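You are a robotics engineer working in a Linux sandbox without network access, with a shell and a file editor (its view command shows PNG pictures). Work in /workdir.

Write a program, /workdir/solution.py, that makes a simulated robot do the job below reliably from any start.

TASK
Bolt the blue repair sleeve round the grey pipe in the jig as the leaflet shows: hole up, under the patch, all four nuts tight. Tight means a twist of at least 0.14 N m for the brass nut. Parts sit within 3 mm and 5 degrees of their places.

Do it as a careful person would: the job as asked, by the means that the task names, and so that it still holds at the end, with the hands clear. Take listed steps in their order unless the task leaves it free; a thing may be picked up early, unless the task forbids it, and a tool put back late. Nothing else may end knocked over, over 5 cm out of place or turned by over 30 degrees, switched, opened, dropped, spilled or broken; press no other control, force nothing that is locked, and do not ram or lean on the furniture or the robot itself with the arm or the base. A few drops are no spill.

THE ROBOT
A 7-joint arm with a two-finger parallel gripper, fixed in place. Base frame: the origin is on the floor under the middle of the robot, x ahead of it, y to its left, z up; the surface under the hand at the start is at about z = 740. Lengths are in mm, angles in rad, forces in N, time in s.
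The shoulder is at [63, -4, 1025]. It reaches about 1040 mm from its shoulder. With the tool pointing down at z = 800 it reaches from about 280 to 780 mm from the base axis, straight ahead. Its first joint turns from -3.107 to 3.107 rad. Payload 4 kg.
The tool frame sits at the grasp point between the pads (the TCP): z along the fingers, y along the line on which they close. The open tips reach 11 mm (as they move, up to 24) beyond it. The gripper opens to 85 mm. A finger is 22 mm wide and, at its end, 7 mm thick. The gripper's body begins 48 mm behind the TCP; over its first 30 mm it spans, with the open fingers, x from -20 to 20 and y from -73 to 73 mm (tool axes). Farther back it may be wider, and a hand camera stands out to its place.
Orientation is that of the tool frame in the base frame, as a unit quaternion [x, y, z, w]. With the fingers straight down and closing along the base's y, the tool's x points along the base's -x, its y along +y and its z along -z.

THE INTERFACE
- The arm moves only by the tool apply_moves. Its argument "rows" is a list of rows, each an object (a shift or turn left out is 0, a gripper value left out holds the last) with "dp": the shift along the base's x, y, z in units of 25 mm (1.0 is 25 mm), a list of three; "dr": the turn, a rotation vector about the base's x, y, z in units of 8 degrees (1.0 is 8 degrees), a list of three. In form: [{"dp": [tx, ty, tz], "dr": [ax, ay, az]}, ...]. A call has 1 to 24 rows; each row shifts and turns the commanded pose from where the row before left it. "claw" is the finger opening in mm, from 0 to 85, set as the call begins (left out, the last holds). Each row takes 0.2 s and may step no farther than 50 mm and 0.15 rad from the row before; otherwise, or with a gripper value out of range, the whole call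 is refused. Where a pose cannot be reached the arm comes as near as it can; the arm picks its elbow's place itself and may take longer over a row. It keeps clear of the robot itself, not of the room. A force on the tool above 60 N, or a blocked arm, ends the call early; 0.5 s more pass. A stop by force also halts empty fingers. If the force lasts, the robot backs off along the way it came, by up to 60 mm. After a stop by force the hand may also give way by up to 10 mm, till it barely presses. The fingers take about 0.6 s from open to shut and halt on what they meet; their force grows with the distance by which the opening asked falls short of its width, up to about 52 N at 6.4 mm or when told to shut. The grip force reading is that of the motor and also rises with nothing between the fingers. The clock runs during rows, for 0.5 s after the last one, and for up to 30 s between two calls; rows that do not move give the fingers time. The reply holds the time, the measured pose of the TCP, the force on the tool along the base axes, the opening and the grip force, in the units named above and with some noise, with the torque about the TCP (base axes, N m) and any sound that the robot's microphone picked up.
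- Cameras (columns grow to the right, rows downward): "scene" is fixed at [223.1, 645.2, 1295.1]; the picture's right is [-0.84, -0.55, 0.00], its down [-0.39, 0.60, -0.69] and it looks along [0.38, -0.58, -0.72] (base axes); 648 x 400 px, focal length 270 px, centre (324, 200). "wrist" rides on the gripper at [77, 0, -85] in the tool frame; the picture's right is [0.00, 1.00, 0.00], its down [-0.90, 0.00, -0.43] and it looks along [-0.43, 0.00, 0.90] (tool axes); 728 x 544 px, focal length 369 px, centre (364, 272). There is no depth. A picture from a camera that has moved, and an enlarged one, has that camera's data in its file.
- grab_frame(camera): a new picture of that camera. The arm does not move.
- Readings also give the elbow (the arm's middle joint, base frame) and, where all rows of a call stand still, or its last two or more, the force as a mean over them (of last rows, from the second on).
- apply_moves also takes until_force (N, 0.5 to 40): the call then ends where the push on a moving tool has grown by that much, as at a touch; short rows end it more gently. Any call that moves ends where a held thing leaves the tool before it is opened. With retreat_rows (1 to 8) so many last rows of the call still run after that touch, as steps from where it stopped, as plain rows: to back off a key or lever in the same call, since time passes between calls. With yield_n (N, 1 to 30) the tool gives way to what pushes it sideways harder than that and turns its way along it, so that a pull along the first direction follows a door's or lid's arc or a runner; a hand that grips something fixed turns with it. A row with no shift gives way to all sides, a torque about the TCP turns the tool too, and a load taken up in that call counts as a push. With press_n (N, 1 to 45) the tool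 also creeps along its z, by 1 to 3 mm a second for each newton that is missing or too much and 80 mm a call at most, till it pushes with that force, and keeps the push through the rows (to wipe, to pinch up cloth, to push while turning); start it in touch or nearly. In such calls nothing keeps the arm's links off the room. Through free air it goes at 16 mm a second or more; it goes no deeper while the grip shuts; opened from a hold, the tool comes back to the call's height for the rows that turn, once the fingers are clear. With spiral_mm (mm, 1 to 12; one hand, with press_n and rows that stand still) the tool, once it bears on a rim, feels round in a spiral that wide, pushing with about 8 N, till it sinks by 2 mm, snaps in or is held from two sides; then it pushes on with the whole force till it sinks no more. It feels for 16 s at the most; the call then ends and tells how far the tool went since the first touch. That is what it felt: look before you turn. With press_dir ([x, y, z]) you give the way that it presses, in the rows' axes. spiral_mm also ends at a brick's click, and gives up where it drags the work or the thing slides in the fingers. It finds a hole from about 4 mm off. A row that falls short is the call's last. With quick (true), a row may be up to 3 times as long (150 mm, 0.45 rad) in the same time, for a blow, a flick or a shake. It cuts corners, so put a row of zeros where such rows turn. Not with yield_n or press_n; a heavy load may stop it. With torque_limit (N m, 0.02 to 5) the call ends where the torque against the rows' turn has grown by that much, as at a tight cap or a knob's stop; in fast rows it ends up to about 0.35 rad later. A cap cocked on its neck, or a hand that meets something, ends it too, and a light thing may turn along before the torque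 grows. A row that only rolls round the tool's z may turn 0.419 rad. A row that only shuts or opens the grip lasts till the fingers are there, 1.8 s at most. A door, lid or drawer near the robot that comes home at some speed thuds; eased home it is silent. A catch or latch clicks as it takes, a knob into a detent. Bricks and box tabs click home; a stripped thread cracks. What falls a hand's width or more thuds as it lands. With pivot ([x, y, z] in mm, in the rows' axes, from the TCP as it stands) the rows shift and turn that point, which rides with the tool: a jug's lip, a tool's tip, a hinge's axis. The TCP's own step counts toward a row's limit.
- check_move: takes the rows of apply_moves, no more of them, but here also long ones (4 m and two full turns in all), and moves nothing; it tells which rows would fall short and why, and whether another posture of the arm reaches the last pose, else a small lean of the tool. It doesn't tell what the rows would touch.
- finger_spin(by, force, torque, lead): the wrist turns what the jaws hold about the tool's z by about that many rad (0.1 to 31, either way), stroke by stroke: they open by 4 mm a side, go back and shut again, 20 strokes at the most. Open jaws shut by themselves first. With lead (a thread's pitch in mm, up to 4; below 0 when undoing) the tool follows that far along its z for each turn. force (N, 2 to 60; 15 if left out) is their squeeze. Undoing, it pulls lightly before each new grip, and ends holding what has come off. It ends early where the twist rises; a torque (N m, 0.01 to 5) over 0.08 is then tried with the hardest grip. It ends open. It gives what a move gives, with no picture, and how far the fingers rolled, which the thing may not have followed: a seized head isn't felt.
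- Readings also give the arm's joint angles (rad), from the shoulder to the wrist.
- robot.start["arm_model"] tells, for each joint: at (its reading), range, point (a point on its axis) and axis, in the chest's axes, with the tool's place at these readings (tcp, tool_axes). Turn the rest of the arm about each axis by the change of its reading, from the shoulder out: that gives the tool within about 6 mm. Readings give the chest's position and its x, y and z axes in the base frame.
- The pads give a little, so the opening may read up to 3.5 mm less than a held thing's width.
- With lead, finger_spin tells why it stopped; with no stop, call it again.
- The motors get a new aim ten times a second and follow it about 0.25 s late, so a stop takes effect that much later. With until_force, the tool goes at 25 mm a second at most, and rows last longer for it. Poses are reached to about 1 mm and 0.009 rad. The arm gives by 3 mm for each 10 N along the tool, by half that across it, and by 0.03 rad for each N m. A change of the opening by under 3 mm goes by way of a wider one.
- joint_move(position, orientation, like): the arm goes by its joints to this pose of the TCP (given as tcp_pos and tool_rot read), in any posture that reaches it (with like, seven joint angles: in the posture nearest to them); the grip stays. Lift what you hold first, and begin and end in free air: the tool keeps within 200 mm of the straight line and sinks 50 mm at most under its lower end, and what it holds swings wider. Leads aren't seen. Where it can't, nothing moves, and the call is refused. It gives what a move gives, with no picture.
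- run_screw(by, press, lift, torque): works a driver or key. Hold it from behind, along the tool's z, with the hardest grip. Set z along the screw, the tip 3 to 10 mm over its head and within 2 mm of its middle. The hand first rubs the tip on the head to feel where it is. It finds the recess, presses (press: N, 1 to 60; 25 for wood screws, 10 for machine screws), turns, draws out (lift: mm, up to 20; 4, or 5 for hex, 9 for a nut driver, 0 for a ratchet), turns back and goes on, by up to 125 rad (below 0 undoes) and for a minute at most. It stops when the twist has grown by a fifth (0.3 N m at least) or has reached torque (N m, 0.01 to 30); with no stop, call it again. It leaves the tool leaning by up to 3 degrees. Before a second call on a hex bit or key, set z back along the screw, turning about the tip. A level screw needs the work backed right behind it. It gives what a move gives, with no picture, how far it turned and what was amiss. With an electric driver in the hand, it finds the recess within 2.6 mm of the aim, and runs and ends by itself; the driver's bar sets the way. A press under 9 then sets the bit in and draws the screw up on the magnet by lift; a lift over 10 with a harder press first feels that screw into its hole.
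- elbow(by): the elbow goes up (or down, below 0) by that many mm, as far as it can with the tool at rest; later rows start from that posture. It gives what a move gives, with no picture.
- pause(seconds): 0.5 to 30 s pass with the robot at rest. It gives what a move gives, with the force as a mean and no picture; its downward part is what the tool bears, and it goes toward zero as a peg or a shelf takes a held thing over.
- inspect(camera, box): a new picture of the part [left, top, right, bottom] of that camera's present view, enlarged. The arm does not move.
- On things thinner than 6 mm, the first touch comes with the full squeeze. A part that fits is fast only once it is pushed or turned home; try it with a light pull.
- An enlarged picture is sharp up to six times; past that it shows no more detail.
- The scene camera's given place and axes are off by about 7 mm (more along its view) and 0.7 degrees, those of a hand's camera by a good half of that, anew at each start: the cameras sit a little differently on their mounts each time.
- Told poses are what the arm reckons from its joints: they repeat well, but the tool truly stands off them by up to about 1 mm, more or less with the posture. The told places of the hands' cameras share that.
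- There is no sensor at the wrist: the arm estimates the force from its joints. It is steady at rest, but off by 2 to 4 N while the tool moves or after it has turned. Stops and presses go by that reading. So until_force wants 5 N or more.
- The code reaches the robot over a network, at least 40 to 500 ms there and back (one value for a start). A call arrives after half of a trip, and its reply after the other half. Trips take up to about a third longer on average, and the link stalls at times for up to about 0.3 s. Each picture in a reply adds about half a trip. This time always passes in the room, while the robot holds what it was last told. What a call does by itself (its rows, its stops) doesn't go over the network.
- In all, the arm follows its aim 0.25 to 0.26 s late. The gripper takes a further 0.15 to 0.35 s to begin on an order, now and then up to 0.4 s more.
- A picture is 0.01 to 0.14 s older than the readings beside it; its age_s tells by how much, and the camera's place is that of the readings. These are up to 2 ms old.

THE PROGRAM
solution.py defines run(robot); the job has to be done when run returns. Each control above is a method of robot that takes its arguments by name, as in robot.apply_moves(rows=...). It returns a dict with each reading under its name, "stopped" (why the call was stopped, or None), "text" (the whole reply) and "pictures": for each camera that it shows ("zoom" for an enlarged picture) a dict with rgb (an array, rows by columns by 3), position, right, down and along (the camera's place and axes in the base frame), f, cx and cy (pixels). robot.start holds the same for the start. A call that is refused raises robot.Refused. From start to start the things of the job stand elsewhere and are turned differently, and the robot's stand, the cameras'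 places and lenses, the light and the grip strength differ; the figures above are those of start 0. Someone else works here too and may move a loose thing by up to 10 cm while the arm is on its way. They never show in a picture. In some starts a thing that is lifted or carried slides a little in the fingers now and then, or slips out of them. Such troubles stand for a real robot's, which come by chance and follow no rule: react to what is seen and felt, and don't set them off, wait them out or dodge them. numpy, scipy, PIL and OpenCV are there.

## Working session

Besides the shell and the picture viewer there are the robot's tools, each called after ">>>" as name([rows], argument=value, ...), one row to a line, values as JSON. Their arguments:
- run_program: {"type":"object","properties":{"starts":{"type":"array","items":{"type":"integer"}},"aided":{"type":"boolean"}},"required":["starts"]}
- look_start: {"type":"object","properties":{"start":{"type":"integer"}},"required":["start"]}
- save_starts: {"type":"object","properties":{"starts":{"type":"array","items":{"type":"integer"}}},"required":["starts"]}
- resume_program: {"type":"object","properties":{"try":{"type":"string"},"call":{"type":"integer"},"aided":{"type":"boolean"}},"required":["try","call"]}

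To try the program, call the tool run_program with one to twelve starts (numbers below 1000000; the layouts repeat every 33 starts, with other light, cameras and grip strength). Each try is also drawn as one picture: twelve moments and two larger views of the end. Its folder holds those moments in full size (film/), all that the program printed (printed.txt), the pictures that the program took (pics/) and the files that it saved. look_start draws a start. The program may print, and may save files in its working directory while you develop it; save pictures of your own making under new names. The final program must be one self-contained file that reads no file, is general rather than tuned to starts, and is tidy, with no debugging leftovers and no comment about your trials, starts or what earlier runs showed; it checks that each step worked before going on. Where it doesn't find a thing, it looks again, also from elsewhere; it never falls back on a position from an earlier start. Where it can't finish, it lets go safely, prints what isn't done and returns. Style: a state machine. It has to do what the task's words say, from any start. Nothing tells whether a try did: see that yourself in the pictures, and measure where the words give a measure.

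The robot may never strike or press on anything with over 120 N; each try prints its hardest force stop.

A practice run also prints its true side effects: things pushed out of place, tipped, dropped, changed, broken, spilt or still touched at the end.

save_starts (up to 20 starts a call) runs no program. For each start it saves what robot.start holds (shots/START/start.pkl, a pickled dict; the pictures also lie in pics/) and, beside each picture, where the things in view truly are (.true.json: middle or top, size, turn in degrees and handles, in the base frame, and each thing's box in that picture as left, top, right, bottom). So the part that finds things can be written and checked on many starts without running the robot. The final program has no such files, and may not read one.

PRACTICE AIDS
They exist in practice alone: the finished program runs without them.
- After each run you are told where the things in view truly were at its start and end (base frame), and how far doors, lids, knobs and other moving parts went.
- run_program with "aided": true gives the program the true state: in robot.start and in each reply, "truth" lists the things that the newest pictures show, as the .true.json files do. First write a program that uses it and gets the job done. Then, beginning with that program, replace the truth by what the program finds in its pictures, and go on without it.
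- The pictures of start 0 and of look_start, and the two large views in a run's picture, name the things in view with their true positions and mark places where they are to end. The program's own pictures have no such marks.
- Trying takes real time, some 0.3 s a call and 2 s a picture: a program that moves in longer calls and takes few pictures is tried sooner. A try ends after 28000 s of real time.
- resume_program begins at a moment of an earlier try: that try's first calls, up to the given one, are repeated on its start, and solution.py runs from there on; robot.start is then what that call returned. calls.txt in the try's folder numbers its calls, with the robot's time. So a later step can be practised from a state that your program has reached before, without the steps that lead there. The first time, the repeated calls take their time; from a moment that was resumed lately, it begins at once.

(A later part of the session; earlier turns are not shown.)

View /workdir/pics/w0.png

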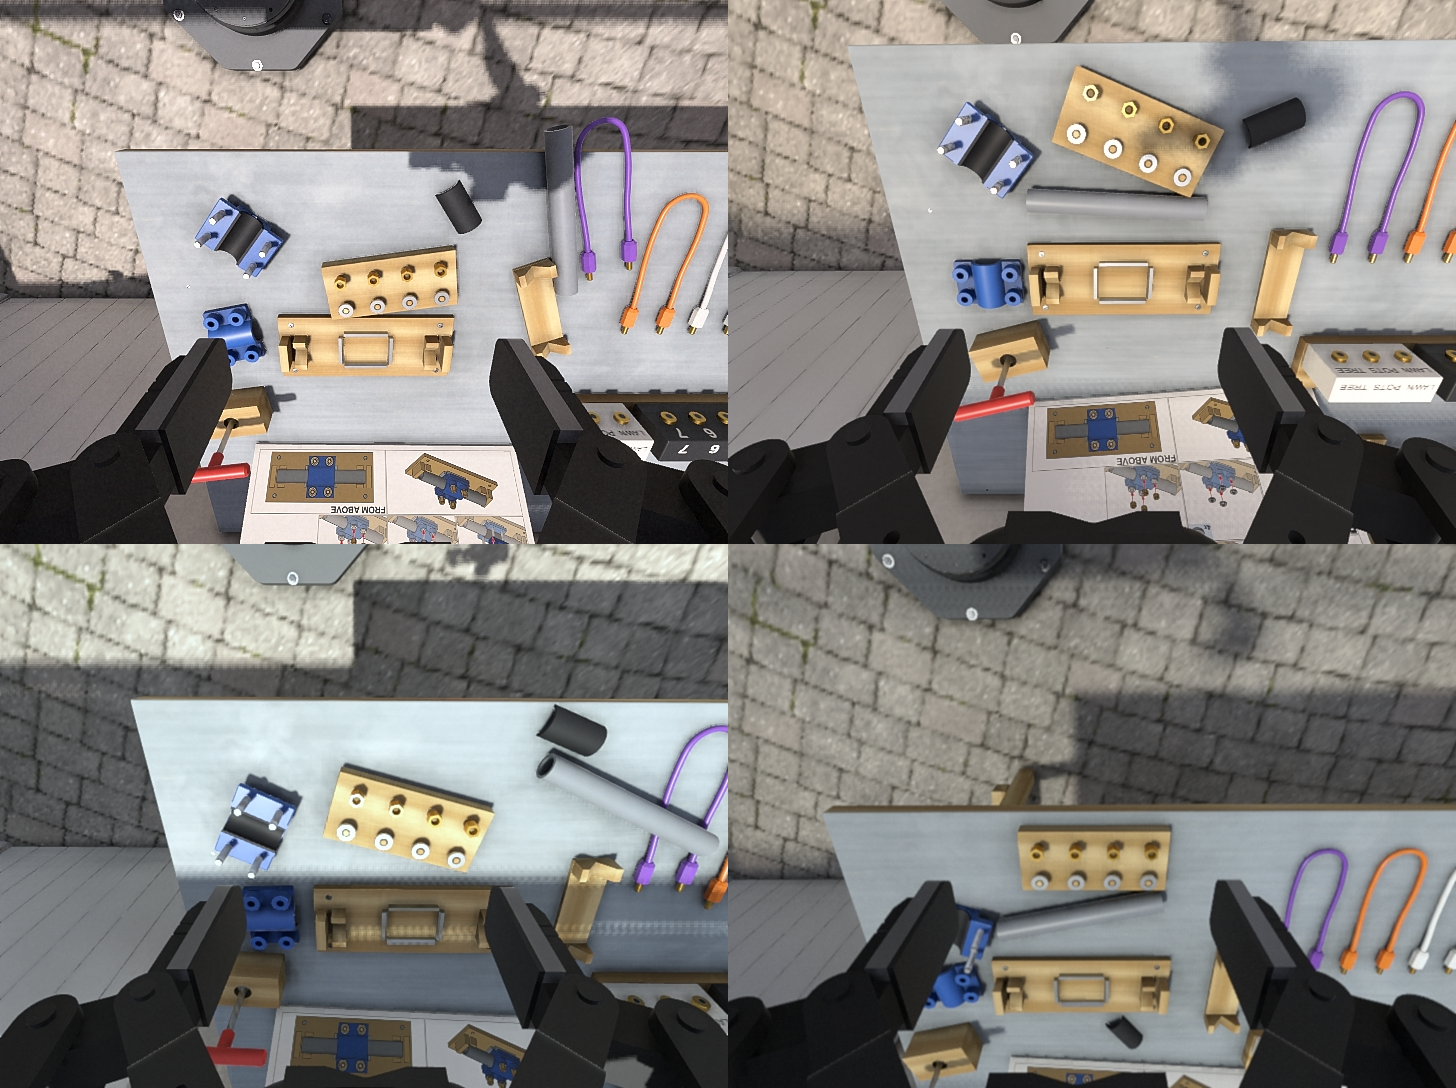

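View /workdir/pics/s.png

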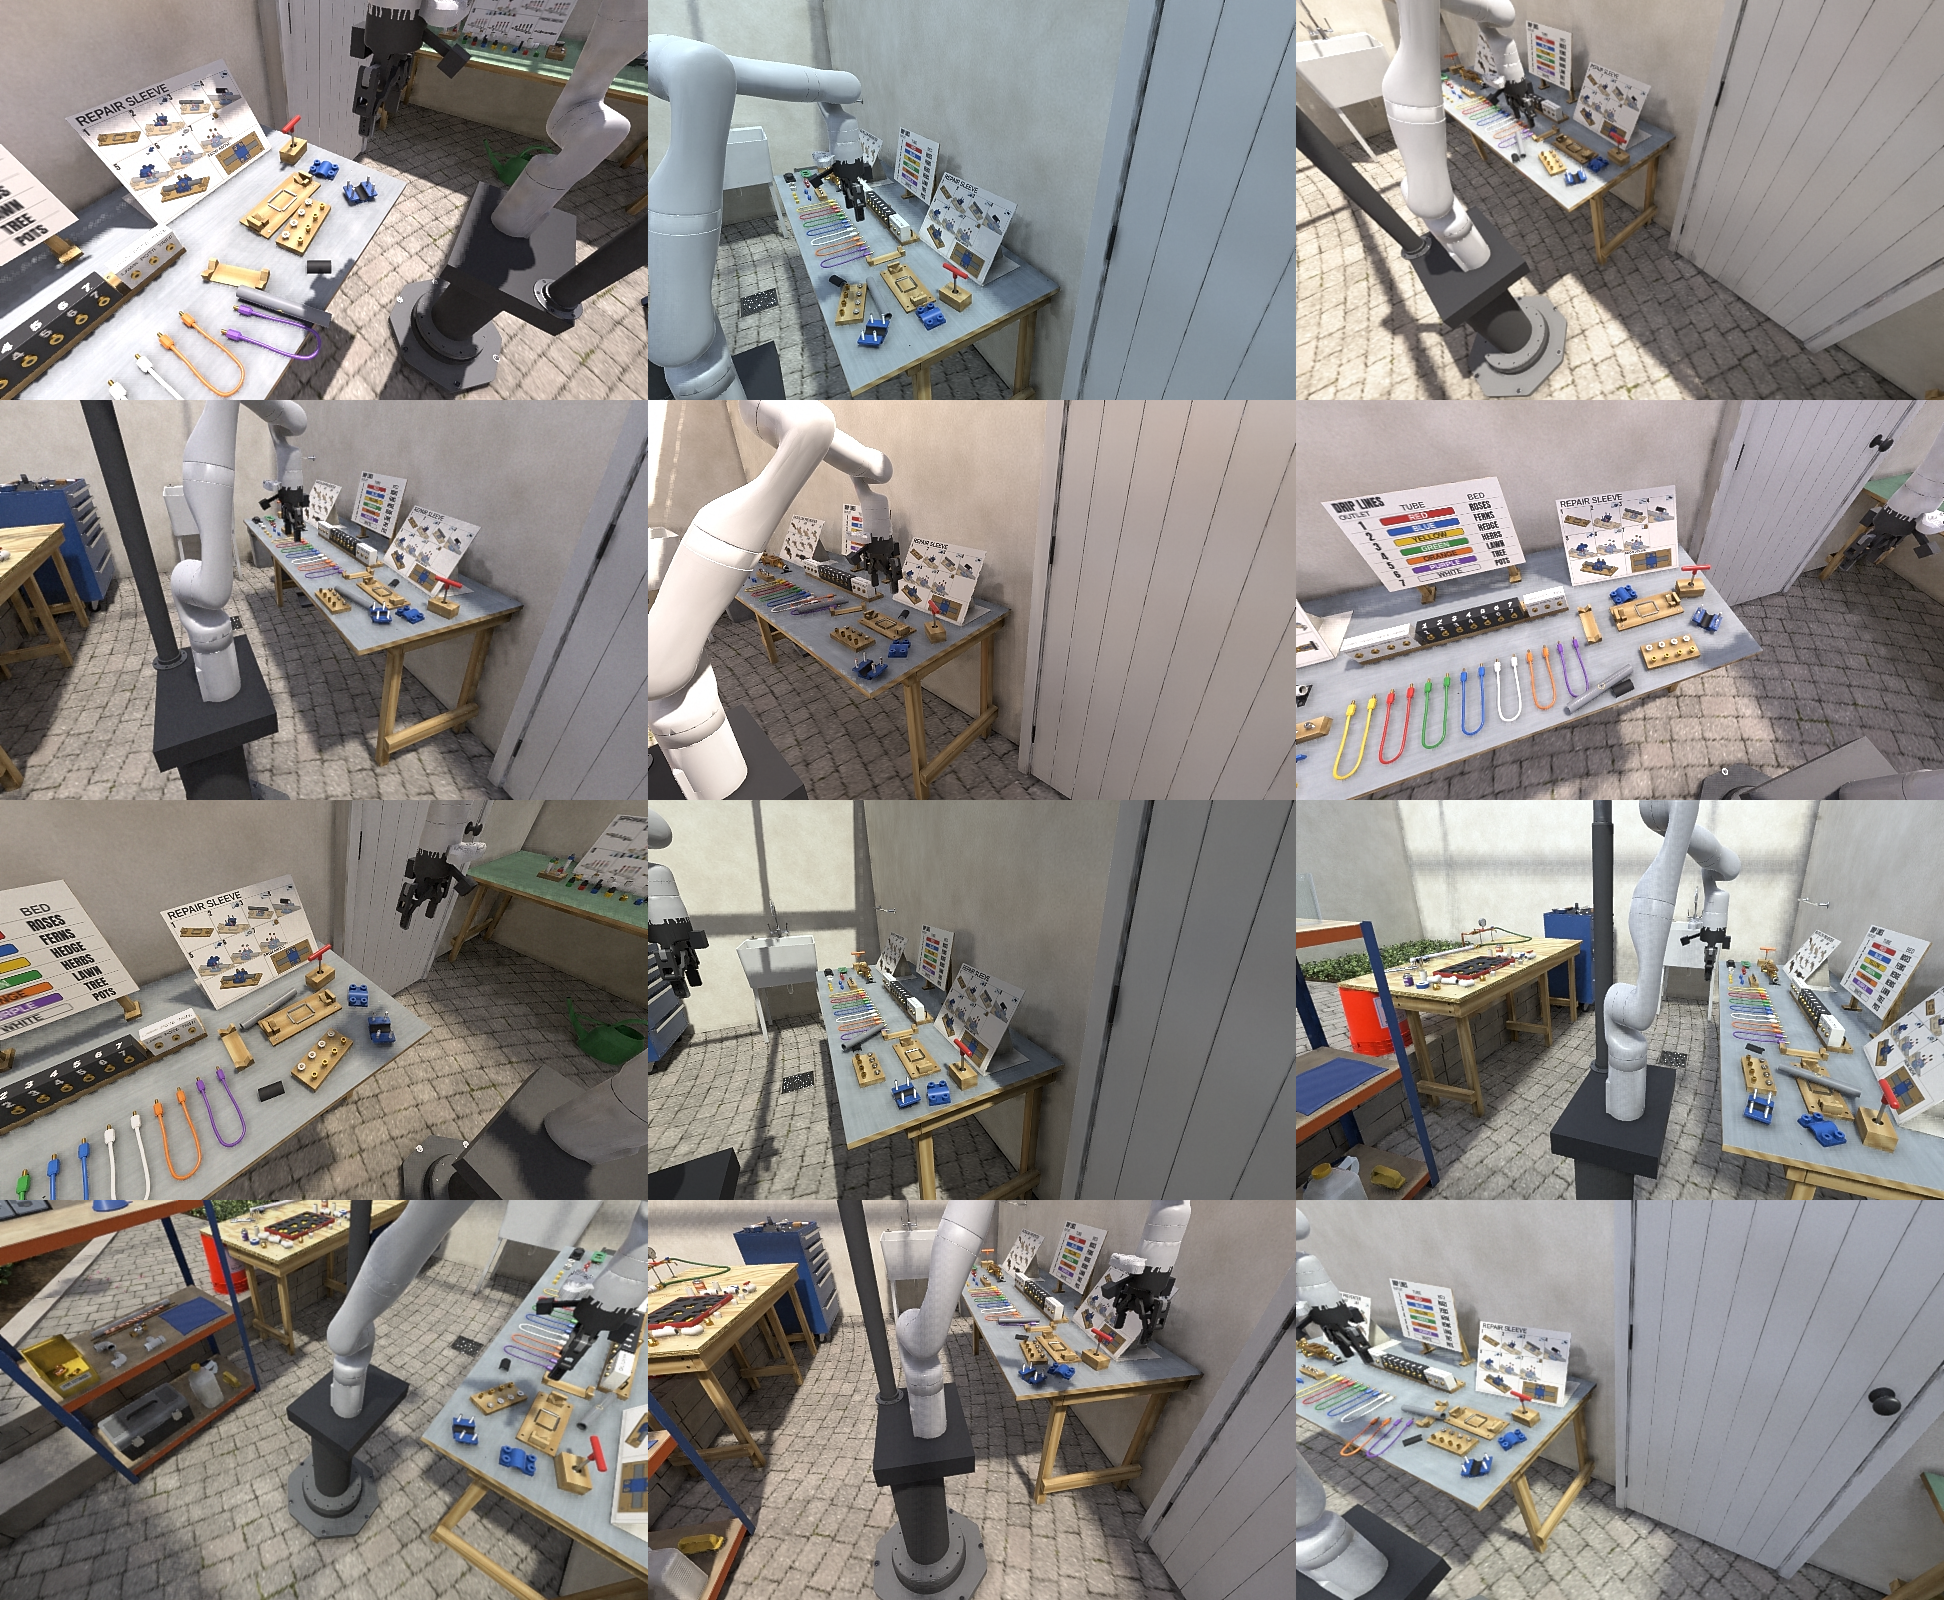

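View /workdir/pics/w1.png

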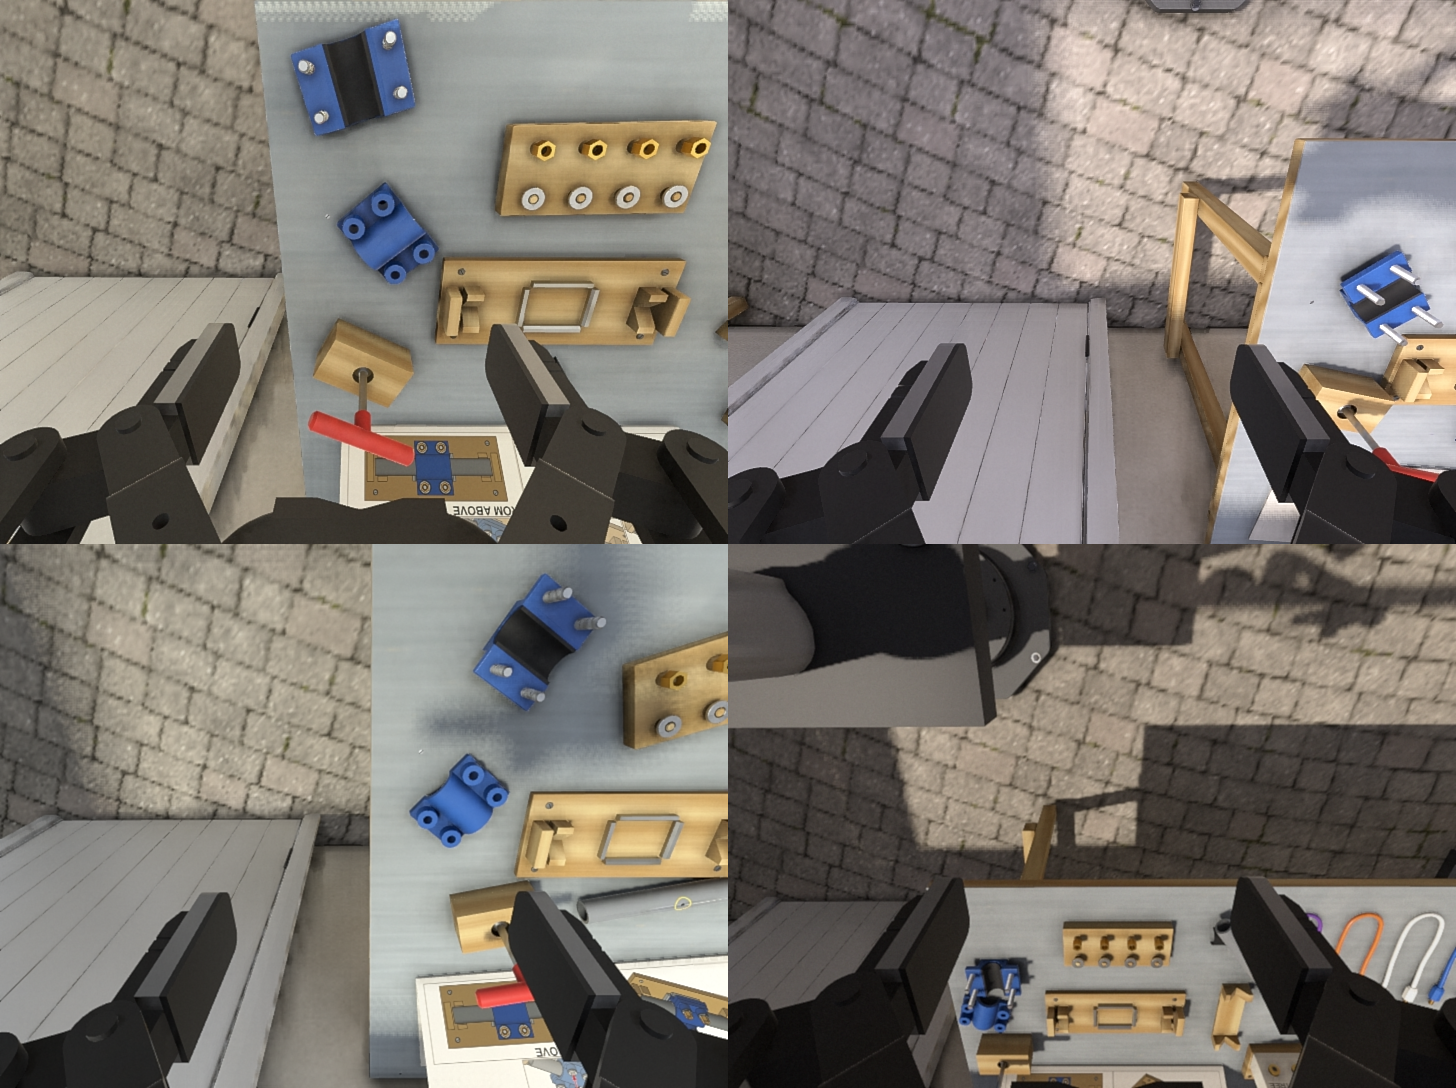

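View /workdir/pics/w2.png

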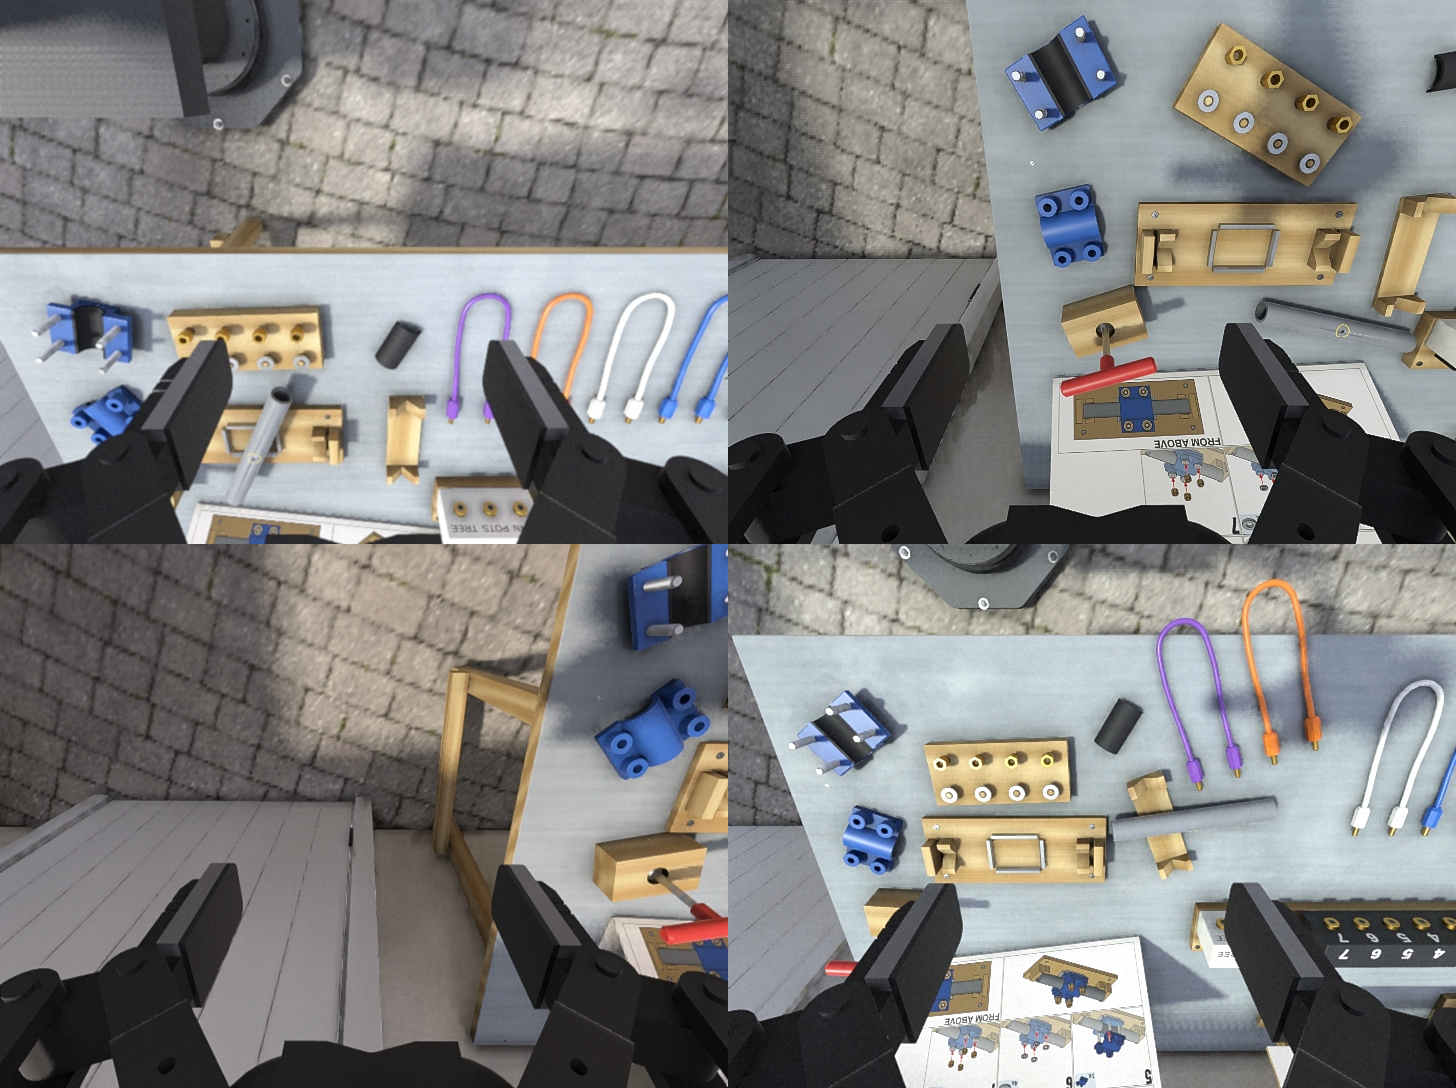

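```bash
cd /workdir; cat > tru.py <<'E'
import json,sys,pickle,glob
for s in sys.argv[1:]:
    st=pickle.load(open(f'shots/{s}/start.pkl','rb'))
    print('== start',s,st['tcp_pos'],st['tool_rot'],st['joint angles'],st['chest position'],'f',st['pictures']['wrist']['f'],st['pictures']['wrist']['rgb'].shape,st['pictures']['scene']['f'],st['pictures']['scene']['position'])
    seen=set()
    for f in glob.glob(f'shots/{s}/pics/*.true.json'):
        for t in json.load(open(f))['things']:
            k=(t['name'],tuple(t.get('centre',())))
            if k in seen or 'washer' in k[0] or 'brass nut' in k[0] or 'plug' in k[0] or 'drip' in k[0]: continue
            seen.add(k)
            print('   ',{a:b for a,b in t.items() if a!='box'})
E
python3 tru.py 0 1 2 3 4 5 6 7 8 9 10 11 | sed "s/'//g; s/\.0\b//g"
```

```text
== start 0 [367.8, 276.5, 1081.9] [0, 1, 0, 0] [0.607, 0.251, -0.161, 1.456, 0.04, 1.438, 2.374] [-0.1, 0.1, 1024.7] f 369.1 (544, 728, 3) 269.9 [ 223.1  645.2 1295.1]
    {name: studded lower shell, centre: [441, 131, 766], size: [60, 83, 52], yaw: 142, tilt: 0, foot_top_z: [740, 792]}
    {name: holed grey pipe, centre: [416, 507, 753], size: [200, 27, 27], yaw: 16, tilt: 113, foot_top_z: [736, 771]}
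    {name: rubber patch, centre: [408, 389, 748], size: [56, 33, 15], yaw: 34, tilt: 0, foot_top_z: [740, 755]}
    {name: arched upper shell, centre: [585, 101, 750], size: [60, 83, 21], yaw: -78, tilt: 0, foot_top_z: [740, 761]}
    {name: peg board, centre: [504, 312, 755], size: [164, 76, 30], yaw: -82, tilt: 0, foot_top_z: [740, 770]}
    {name: pipe rest, centre: [545, 512, 752], size: [140, 44, 24], yaw: 21, tilt: 0, foot_top_z: [740, 764]}
== start 1 [416.9, 194.1, 1075.8] [0, 1, 0, 0] [0.061, 0.281, -0.583, 1.482, 0.154, 1.426, 2.492] [0.1, 0, 1024.8] f 369.1 (544, 728, 3) 332.4 [ 224.2 -643.7 1457.8]
    {name: studded lower shell, centre: [396, 80, 766], size: [60, 83, 52], yaw: -40, tilt: 0, foot_top_z: [740, 792]}
    {name: holed grey pipe, centre: [455, 220, 753], size: [200, 27, 27], yaw: 87, tilt: 149, foot_top_z: [735, 772]}
    {name: rubber patch, centre: [371, 385, 748], size: [56, 33, 15], yaw: -68, tilt: 0, foot_top_z: [740, 755]}
    {name: arched upper shell, centre: [558, 60, 750], size: [60, 83, 21], yaw: -180, tilt: 0, foot_top_z: [740, 761]}
    {name: peg board, centre: [381, 240, 755], size: [164, 76, 30], yaw: -112, tilt: 0, foot_top_z: [740, 770]}
    {name: tee socket wrench, centre: [656, 80, 808], size: [96, 21, 116], yaw: -74, tilt: 0, foot_top_z: [750, 866]}
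    {name: wrench block, centre: [656, 80, 760], size: [90, 54, 40], yaw: -74, tilt: 0, foot_top_z: [740, 780]}
    {name: pipe rest, centre: [560, 430, 752], size: [140, 44, 24], yaw: 0, tilt: 0, foot_top_z: [740, 764]}
== start 2 [426.2, 172.6, 1007.3] [-0.001, 1, 0, 0] [-0.093, 0.353, -0.723, 1.655, 0.244, 1.229, 2.459] [0.1, -0, 1024.8] f 369.1 (544, 728, 3) 258.2 [  54.1 -646.1 1455.1]
    {name: studded lower shell, centre: [522, 57, 766], size: [60, 83, 52], yaw: -116, tilt: 0, foot_top_z: [740, 792]}
    {name: holed grey pipe, centre: [495, 439, 757], size: [200, 27, 27], yaw: -114, tilt: 176, foot_top_z: [739, 775]}
    {name: rubber patch, centre: [422, 370, 748], size: [56, 33, 15], yaw: -111, tilt: 0, foot_top_z: [740, 755]}
    {name: arched upper shell, centre: [650, 59, 750], size: [60, 83, 21], yaw: -88, tilt: 0, foot_top_z: [740, 761]}
    {name: peg board, centre: [517, 216, 755], size: [164, 76, 30], yaw: -106, tilt: 0, foot_top_z: [740, 770]}
    {name: tee socket wrench, centre: [742, 21, 808], size: [96, 21, 116], yaw: -94, tilt: 0, foot_top_z: [750, 866]}
    {name: pipe rest, centre: [636, 431, 752], size: [140, 44, 24], yaw: 1, tilt: 0, foot_top_z: [740, 764]}
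    {name: wrench block, centre: [742, 21, 760], size: [90, 54, 40], yaw: -94, tilt: 0, foot_top_z: [740, 780]}
== start 3 [354.8, 291.7, 1017.2] [-0.001, 1, 0, 0] [0.723, 0.286, -0.072, 1.616, 0.021, 1.241, 2.346] [-0, 0, 1024.8] f 369.1 (544, 728, 3) 314.1 [  53.  -643.4 1297.2]
    {name: studded lower shell, centre: [599, 126, 766], size: [60, 83, 52], yaw: 160, tilt: 0, foot_top_z: [740, 792]}
    {name: holed grey pipe, centre: [577, 280, 753], size: [200, 27, 27], yaw: 103, tilt: 104, foot_top_z: [737, 770]}
    {name: rubber patch, centre: [805, 343, 748], size: [56, 33, 15], yaw: -145, tilt: 0, foot_top_z: [740, 755]}
    {name: arched upper shell, centre: [700, 98, 750], size: [60, 83, 21], yaw: -170, tilt: 0, foot_top_z: [740, 761]}
    {name: peg board, centre: [498, 297, 755], size: [164, 76, 30], yaw: -90, tilt: 0, foot_top_z: [740, 770]}
== start 4 [537, 85, 987.7] [-0.001, 1, 0, 0.001] [-0.368, 0.644, -0.96, 1.424, 0.529, 1.344, 2.529] [0.1, -0, 1024.8] f 369.1 (544, 728, 3) 312.6 [  55.8 -645.2 1297.7]
    {name: studded lower shell, centre: [450, 76, 766], size: [60, 83, 52], yaw: 16, tilt: 0, foot_top_z: [740, 792]}
    {name: holed grey pipe, centre: [590, 627, 756], size: [200, 27, 27], yaw: -12, tilt: 19, foot_top_z: [736, 776]}
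    {name: rubber patch, centre: [760, 305, 748], size: [56, 33, 15], yaw: 34, tilt: 0, foot_top_z: [740, 755]}
    {name: arched upper shell, centre: [582, 107, 750], size: [60, 83, 21], yaw: -50, tilt: 0, foot_top_z: [740, 761]}
    {name: tee socket wrench, centre: [722, 83, 808], size: [96, 21, 116], yaw: -118, tilt: 0, foot_top_z: [750, 866]}
    {name: wrench block, centre: [722, 83, 760], size: [90, 54, 40], yaw: -118, tilt: 0, foot_top_z: [740, 780]}
    {name: peg board, centre: [518, 288, 755], size: [164, 76, 30], yaw: -89, tilt: 0, foot_top_z: [740, 770]}
== start 5 [487.6, -239.9, 1010.8] [0, 1, 0, 0] [-0.124, 0.501, 0.637, 1.391, -0.297, 1.347, -2.374] [-0.1, 0.1, 1024.7] f 369.1 (544, 728, 3) 263.6 [ 224.9  498.3 1454.8]
    {name: studded lower shell, centre: [597, 61, 766], size: [60, 83, 52], yaw: -50, tilt: 0, foot_top_z: [740, 792]}
    {name: holed grey pipe, centre: [495, 455, 753], size: [200, 27, 27], yaw: 105, tilt: 7, foot_top_z: [738, 768]}
    {name: rubber patch, centre: [477, 398, 748], size: [56, 33, 15], yaw: 97, tilt: 0, foot_top_z: [740, 755]}
    {name: arched upper shell, centre: [792, 282, 750], size: [60, 83, 21], yaw: 11, tilt: 0, foot_top_z: [740, 761]}
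    {name: tee socket wrench, centre: [735, 49, 808], size: [96, 21, 116], yaw: -103, tilt: 0, foot_top_z: [750, 866]}
== start 6 [541.9, -4.3, 1011.9] [0, 1, 0, 0] [-0.616, 0.693, -1.148, 1.377, 0.627, 1.461, 2.635] [-0, 0.1, 1024.8] f 369.1 (544, 728, 3) 241.6 [ 224.7  496.7 1295.2]
    {name: studded lower shell, centre: [472, 133, 766], size: [60, 83, 52], yaw: -123, tilt: 0, foot_top_z: [740, 792]}
    {name: holed grey pipe, centre: [730, 343, 753], size: [200, 27, 27], yaw: -78, tilt: 1, foot_top_z: [740, 767]}
    {name: rubber patch, centre: [499, 457, 748], size: [56, 33, 15], yaw: 77, tilt: 0, foot_top_z: [740, 755]}
    {name: arched upper shell, centre: [616, 89, 750], size: [60, 83, 21], yaw: 49, tilt: 0, foot_top_z: [740, 761]}
    {name: tee socket wrench, centre: [751, 142, 808], size: [96, 21, 116], yaw: -77, tilt: 0, foot_top_z: [750, 866]}
    {name: wrench block, centre: [751, 142, 760], size: [90, 54, 40], yaw: -77, tilt: 0, foot_top_z: [740, 780]}
    {name: peg board, centre: [497, 309, 755], size: [164, 76, 30], yaw: -72, tilt: 0, foot_top_z: [740, 770]}
== start 7 [147.7, 346.2, 1096.5] [0, 1, 0, 0] [1.309, 0.106, -0.01, 1.583, 0, 1.452, 1.822] [0.2, -0.1, 1024.9] f 369.1 (544, 728, 3) 291.6 [ 403.6 -493.3 1298.1]
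    {name: studded lower shell, centre: [564, 184, 766], size: [60, 83, 52], yaw: 1, tilt: 0, foot_top_z: [740, 792]}
    {name: holed grey pipe, centre: [523, 588, 768], size: [200, 27, 27], yaw: -144, tilt: 7, foot_top_z: [753, 784]}
    {name: rubber patch, centre: [485, 555, 748], size: [56, 33, 15], yaw: -90, tilt: 0, foot_top_z: [740, 755]}
    {name: arched upper shell, centre: [651, 157, 750], size: [60, 83, 21], yaw: 164, tilt: 0, foot_top_z: [740, 761]}
== start 8 [224.6, 372.5, 1009.6] [0, 1, 0, 0] [1.152, 0.272, 0.002, 1.658, 0, 1.211, 1.991] [-0.1, 0, 1024.8] f 369.1 (544, 728, 3) 318.4 [ 218.  -642.7 1298.1]
    {name: studded lower shell, centre: [383, 75, 766], size: [60, 83, 52], yaw: 166, tilt: 0, foot_top_z: [740, 792]}
    {name: holed grey pipe, centre: [552, 240, 770], size: [200, 27, 27], yaw: -24, tilt: 0, foot_top_z: [757, 784]}
    {name: rubber patch, centre: [409, 416, 748], size: [56, 33, 15], yaw: -27, tilt: 0, foot_top_z: [740, 755]}
    {name: arched upper shell, centre: [517, 53, 750], size: [60, 83, 21], yaw: -151, tilt: 0, foot_top_z: [740, 761]}
    {name: peg board, centre: [397, 246, 755], size: [164, 76, 30], yaw: -88, tilt: 0, foot_top_z: [740, 770]}
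== start 9 [472.9, 161.1, 1048.1] [0, 1, 0.001, 0] [-0.162, 0.443, -0.824, 1.431, 0.323, 1.407, 2.477] [-0, 0.2, 1024.7] f 369.1 (544, 728, 3) 291.5 [ 396.6 -495.9 1454.8]
    {name: studded lower shell, centre: [385, 134, 766], size: [60, 83, 52], yaw: -150, tilt: 0, foot_top_z: [740, 792]}
    {name: holed grey pipe, centre: [662, 466, 753], size: [200, 27, 27], yaw: -103, tilt: 11, foot_top_z: [738, 769]}
    {name: rubber patch, centre: [378, 512, 748], size: [56, 33, 15], yaw: -81, tilt: 0, foot_top_z: [740, 755]}
    {name: arched upper shell, centre: [532, 138, 750], size: [60, 83, 21], yaw: -77, tilt: 0, foot_top_z: [740, 761]}
    {name: tee socket wrench, centre: [647, 177, 808], size: [96, 21, 116], yaw: -70, tilt: 0, foot_top_z: [750, 866]}
    {name: wrench block, centre: [647, 177, 760], size: [90, 54, 40], yaw: -70, tilt: 0, foot_top_z: [740, 780]}
    {name: peg board, centre: [414, 330, 755], size: [164, 76, 30], yaw: -117, tilt: 0, foot_top_z: [740, 770]}
    {name: sleeve leaflet, centre: [833, 323, 873], size: [420, 193, 265], yaw: -87, tilt: 0, foot_top_z: [740, 1005]}
== start 10 [538.1, -75.4, 1018.8] [-0.001, 1, 0, 0] [0.311, 0.504, 0.771, 1.4, -0.351, 1.377, -2.676] [-0.1, 0, 1024.7] f 369.1 (544, 728, 3) 301.8 [  51.3 -643.6 1296.2]
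    {name: studded lower shell, centre: [429, 186, 766], size: [60, 83, 52], yaw: 22, tilt: 0, foot_top_z: [740, 792]}
    {name: holed grey pipe, centre: [537, 671, 756], size: [200, 27, 27], yaw: -4, tilt: 38, foot_top_z: [735, 778]}
    {name: rubber patch, centre: [498, 506, 748], size: [56, 33, 15], yaw: -29, tilt: 0, foot_top_z: [740, 755]}
    {name: arched upper shell, centre: [545, 205, 750], size: [60, 83, 21], yaw: 43, tilt: 0, foot_top_z: [740, 761]}
    {name: tee socket wrench, centre: [692, 241, 808], size: [96, 21, 116], yaw: -78, tilt: 0, foot_top_z: [750, 866]}
    {name: wrench block, centre: [692, 241, 760], size: [90, 54, 40], yaw: -78, tilt: 0, foot_top_z: [740, 780]}
== start 11 [375.4, 279.2, 1089.4] [-0.001, 1, -0.001, 0] [0.606, 0.269, -0.159, 1.407, 0.044, 1.47, 2.379] [0.3, -0.1, 1024.7] f 369.1 (544, 728, 3) 276.8 [  55.9 -647.2 1456.1]
    {name: studded lower shell, centre: [396, 1, 766], size: [60, 83, 52], yaw: -145, tilt: 0, foot_top_z: [740, 792]}
    {name: holed grey pipe, centre: [504, 405, 758], size: [200, 27, 27], yaw: -83, tilt: 97, foot_top_z: [738, 778]}
    {name: rubber patch, centre: [391, 310, 748], size: [56, 33, 15], yaw: 150, tilt: 0, foot_top_z: [740, 755]}
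    {name: arched upper shell, centre: [539, -9, 750], size: [60, 83, 21], yaw: -112, tilt: 0, foot_top_z: [740, 761]}
    {name: peg board, centre: [444, 171, 755], size: [164, 76, 30], yaw: -88, tilt: 0, foot_top_z: [740, 770]}
    {name: pipe rest, centre: [516, 368, 752], size: [140, 44, 24], yaw: 21, tilt: 0, foot_top_z: [740, 764]}
```

```bash
cd /workdir; mkdir -p dev; cat > dev/base0.py <<'E'
import numpy as np, pickle, os, time
from scipy.spatial.transform import Rotation as Rot
def Rz(a): return Rot.from_rotvec([0,0,a]).as_matrix()
def Ry(a): return Rot.from_rotvec([0,a,0]).as_matrix()
def Rx(a): return Rot.from_rotvec([a,0,0]).as_matrix()
DOWN=np.diag([-1.,1,-1])
D=np.pi/180
class A:
    def __init__(s,robot):
        s.r=robot; s.last=robot.start; s.sync(); s.n=0
    def sync(s):
        s.p=np.array(s.last['tcp_pos']); s.R=Rot.from_quat(s.last['tool_rot']).as_matrix()
    def go(s,p=None,R=None,step=45,rstep=0.14,still=0,**kw):
        p=s.p if p is None else np.array(p,float); R=s.R if R is None else R
        dp=p-s.p; dr=Rot.from_matrix(R@s.R.T).as_rotvec()
        n=max(1,int(np.ceil(max(np.linalg.norm(dp)/step,np.linalg.norm(dr)/rstep))))
        rows=[{'dp':(dp/n/25).tolist(),'dr':(dr/n/(8*D)).tolist()}]*n+[{}]*still
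        while rows:
            s.last=s.r.apply_moves(rows=rows[:24],**kw); rows=rows[24:]
            if s.last['stopped']: 
                print('STOP',s.last['stopped']); s.sync(); return s.last
        s.p=p;s.R=R
        return s.last
    def show(s,tag=''):
        l=s.last
        print(tag,'t',l['clock'],'cmd',s.p.round(1),'pos',l['tcp_pos'],'rerr',(Rot.from_matrix(Rot.from_quat(l['tool_rot']).as_matrix()@s.R.T).as_rotvec()/D).round(2),'F',l['wrist_force'],'T',l['wrist_torque'],'w',l['gripper_width'],l['gripper_force'],l['stopped'])
    def snap(s,name,box=None):
        r=s.r.grab_frame(camera='wrist') if box is None else s.r.inspect(camera='wrist',box=box)
        pickle.dump(r,open(name+'.pkl','wb'))
        return r
E
cat dev/base0.py - > solution.py <<'E'
def run(robot):
    print(os.getcwd(), os.listdir('.'))
    print([m for m in dir(robot) if not m.startswith('_')])
    a=A(robot)
    r=a.go([480,250,1000],Ry(-70*D)@DOWN); a.show()
    print(r['text']); print(r.keys(), r['pictures'].keys())
    r=a.snap('leaf'); print(r['text']); print(r.keys())
    for t in r.get('truth',[]): print(t)
    for i,b in enumerate([[100,40,628,434],[150,100,364,260],[364,100,578,260],[150,220,364,380],[364,220,578,380]]):
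        r=a.snap('leafz%d'%i,b)
    print(r['text']); print({k:(v if k!='rgb' else v.shape) for k,v in r['pictures']['zoom'].items()})
    for nm,(x,y) in dict(jig=(560,230),lower=(396,80),upper=(558,60),board=(381,240),patch=(371,385),rest=(560,430),wr=(656,80)).items():
        z=880 if nm!='wr' else 930
        a.go([x+30,y,960],DOWN)
        a.go([x+30,y,z if nm!='upper' else 900],DOWN); a.show(nm)
        r=a.snap(nm)
        a.snap(nm+'z',[214,90,514,314])
    for t in r.get('truth',[]): print(t)
E
```

```text
(no output)
```

>>> run_program(starts=[1], aided=true)

```text
start 1: the program ran to its end; ended at 36 s after 35 calls; force stops 0; side effects: none; picture: runs/002_start1/film.png
truly, at the start (base frame, mm): studded lower shell middle [396.0, 80.0, 766.0], turned -40.0 degrees; holed grey pipe middle [455.0, 220.0, 753.0], turned 87.0 degrees; rubber patch middle [371.0, 385.0, 748.0], turned -68.0 degrees; arched upper shell middle [558.0, 60.0, 750.0], turned -180.0 degrees; thick washer middle [421.0, 288.0, 767.0], turned -112.0 degrees; thick washer middle [407.0, 251.0, 767.0], turned -112.0 degrees; thick washer middle [392.0, 214.0, 767.0], turned -112.0 degrees; thick washer middle [377.0, 177.0, 767.0], turned -112.0 degrees; brass nut middle [384.0, 303.0, 771.0], turned -112.0 degrees; brass nut middle [369.0, 266.0, 771.0], turned -112.0 degrees; brass nut middle [355.0, 229.0, 771.0], turned -112.0 degrees; brass nut middle [340.0, 192.0, 771.0], turned -112.0 degrees; peg board middle [381.0, 240.0, 755.0], turned -112.0 degrees; tee socket wrench middle [656.0, 80.0, 808.0], turned -74.0 degrees; wrench block middle [656.0, 80.0, 760.0], turned -74.0 degrees; pipe rest middle [560.0, 430.0, 752.0], turned 0.0 degrees
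truly, at the end (base frame, mm): studded lower shell middle [396.0, 80.0, 766.0], turned -40.0 degrees; holed grey pipe middle [455.0, 220.0, 753.0], turned 87.0 degrees; rubber patch middle [371.0, 385.0, 748.0], turned -68.0 degrees; arched upper shell middle [558.0, 60.0, 750.0], turned -180.0 degrees; tee socket wrench middle [656.0, 80.0, 808.0], turned -74.0 degrees; wrench block middle [656.0, 80.0, 760.0], turned -74.0 degrees; sleeve leaflet middle [842.0, 312.0, 873.0], turned -85.0 degrees; peg board middle [381.0, 240.0, 755.0], turned -112.0 degrees; pipe rest middle [560.0, 430.0, 752.0], turned 0.0 degrees
, 956.7]), 'right': array([0.0019, 1.    , 0.0014]), 'down': array([-0.0942, -0.0012,  0.9955]), 'along': array([ 0.9955, -0.002 ,  0.0942]), 'f': 1255.0, 'cx': 0.2, 'cy': 176.8, 'age_s': 0.018, 'rgb': (544, 728, 3)}
jig t 9.9 cmd [590. 230. 880.] pos [589.4, 230.5, 880.4] rerr [-0.11  0.23  0.  ] F [-2.4, -1.9, 0.8] T [0.41, -0.38, 0.01] w 85.2 0.1 None
lower t 14.0 cmd [426.  80. 880.] pos [424.9, 80.1, 880.3] rerr [-0.11  0.34  0.11] F [-0.7, -1.8, -1.3] T [0.28, -0.22, 0.06] w 85.2 0.1 None
upper t 17.5 cmd [588.  60. 900.] pos [587.9, 60.0, 901.0] rerr [-0.11  0.23  0.11] F [-0.6, 0.1, -0.1] T [-0.05, -0.25, 0.05] w 85.2 0.0 None
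board t 22.0 cmd [411. 240. 880.] pos [411.7, 240.1, 880.9] rerr [-0.11  0.23  0.11] F [0.1, 0.1, -1.4] T [0.0, -0.06, 0.05] w 85.2 0.0 None
patch t 25.6 cmd [401. 385. 880.] pos [401.3, 384.3, 880.1] rerr [-0.23  0.23  0.11] F [-0.6, -2.0, 0.8] T [0.27, -0.16, 0.09] w 85.2 0.0 None
rest t 30.3 cmd [590. 430. 880.] pos [589.8, 429.9, 880.4] rerr [-0.11  0.23  0.  ] F [0.7, -1.4, -1.5] T [0.16, -0.06, 0.0] w 85.2 0.0 None
wr t 34.7 cmd [686.  80. 930.] pos [685.9, 79.4, 931.0] rerr [-0.11  0.23  0.  ] F [-0.7, -2.0, -1.4] T [0.24, -0.17, -0.08] w 85.2 0.1 None
{'name': 'studded lower shell', 'centre': [396.0, 80.0, 766.0], 'size': [60.0, 83.0, 52.0], 'yaw': -40.0, 'tilt': 0, 'foot_top_z': [740.0, 792.0]}
{'name': 'holed grey pipe', 'centre': [455.0, 220.0, 753.0], 'size': [200.0, 27.0, 27.0], 'yaw': 87.0, 'tilt': 149, 'foot_top_z': [735.0, 772.0]}
{'name': 'rubber patch', 'centre': [371.0, 385.0, 748.0], 'size': [56.0, 33.0, 15.0], 'yaw': -68.0, 'tilt': 0, 'foot_top_z': [740.0, 755.0]}
{'name': 'arched upper shell', 'centre': [558.0, 60.0, 750.0], 'size': [60.0, 83.0, 21.0], 'yaw': -180.0, 'tilt': 0, 'foot_top_z': [740.0, 761.0]}
{'name': 'tee socket wrench', 'centre': [656.0, 80.0, 808.0], 'size': [96.0, 21.0, 116.0], 'yaw': -74.0, 'tilt': 0, 'foot_top_z': [750.0, 866.0]}
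{'name': 'wrench block', 'centre': [656.0, 80.0, 760.0], 'size': [90.0, 54.0, 40.0], 'yaw': -74.0, 'tilt': 0, 'foot_top_z': [740.0, 780.0]}
{'name': 'sleeve leaflet', 'centre': [842.0, 312.0, 873.0], 'size': [420.0, 193.0, 265.0], 'yaw': -85.0, 'tilt': 0, 'foot_top_z': [740.0, 1005.0]}
{'name': 'peg board', 'centre': [381.0, 240.0, 755.0], 'size': [164.0, 76.0, 30.0], 'yaw': -112.0, 'tilt': 0, 'foot_top_z': [740.0, 770.0]}
{'name': 'pipe rest', 'centre': [560.0, 430.0, 752.0], 'size': [140.0, 44.0, 24.0], 'yaw': 0.0, 'tilt': 0, 'foot_top_z': [740.0, 764.0]}
```

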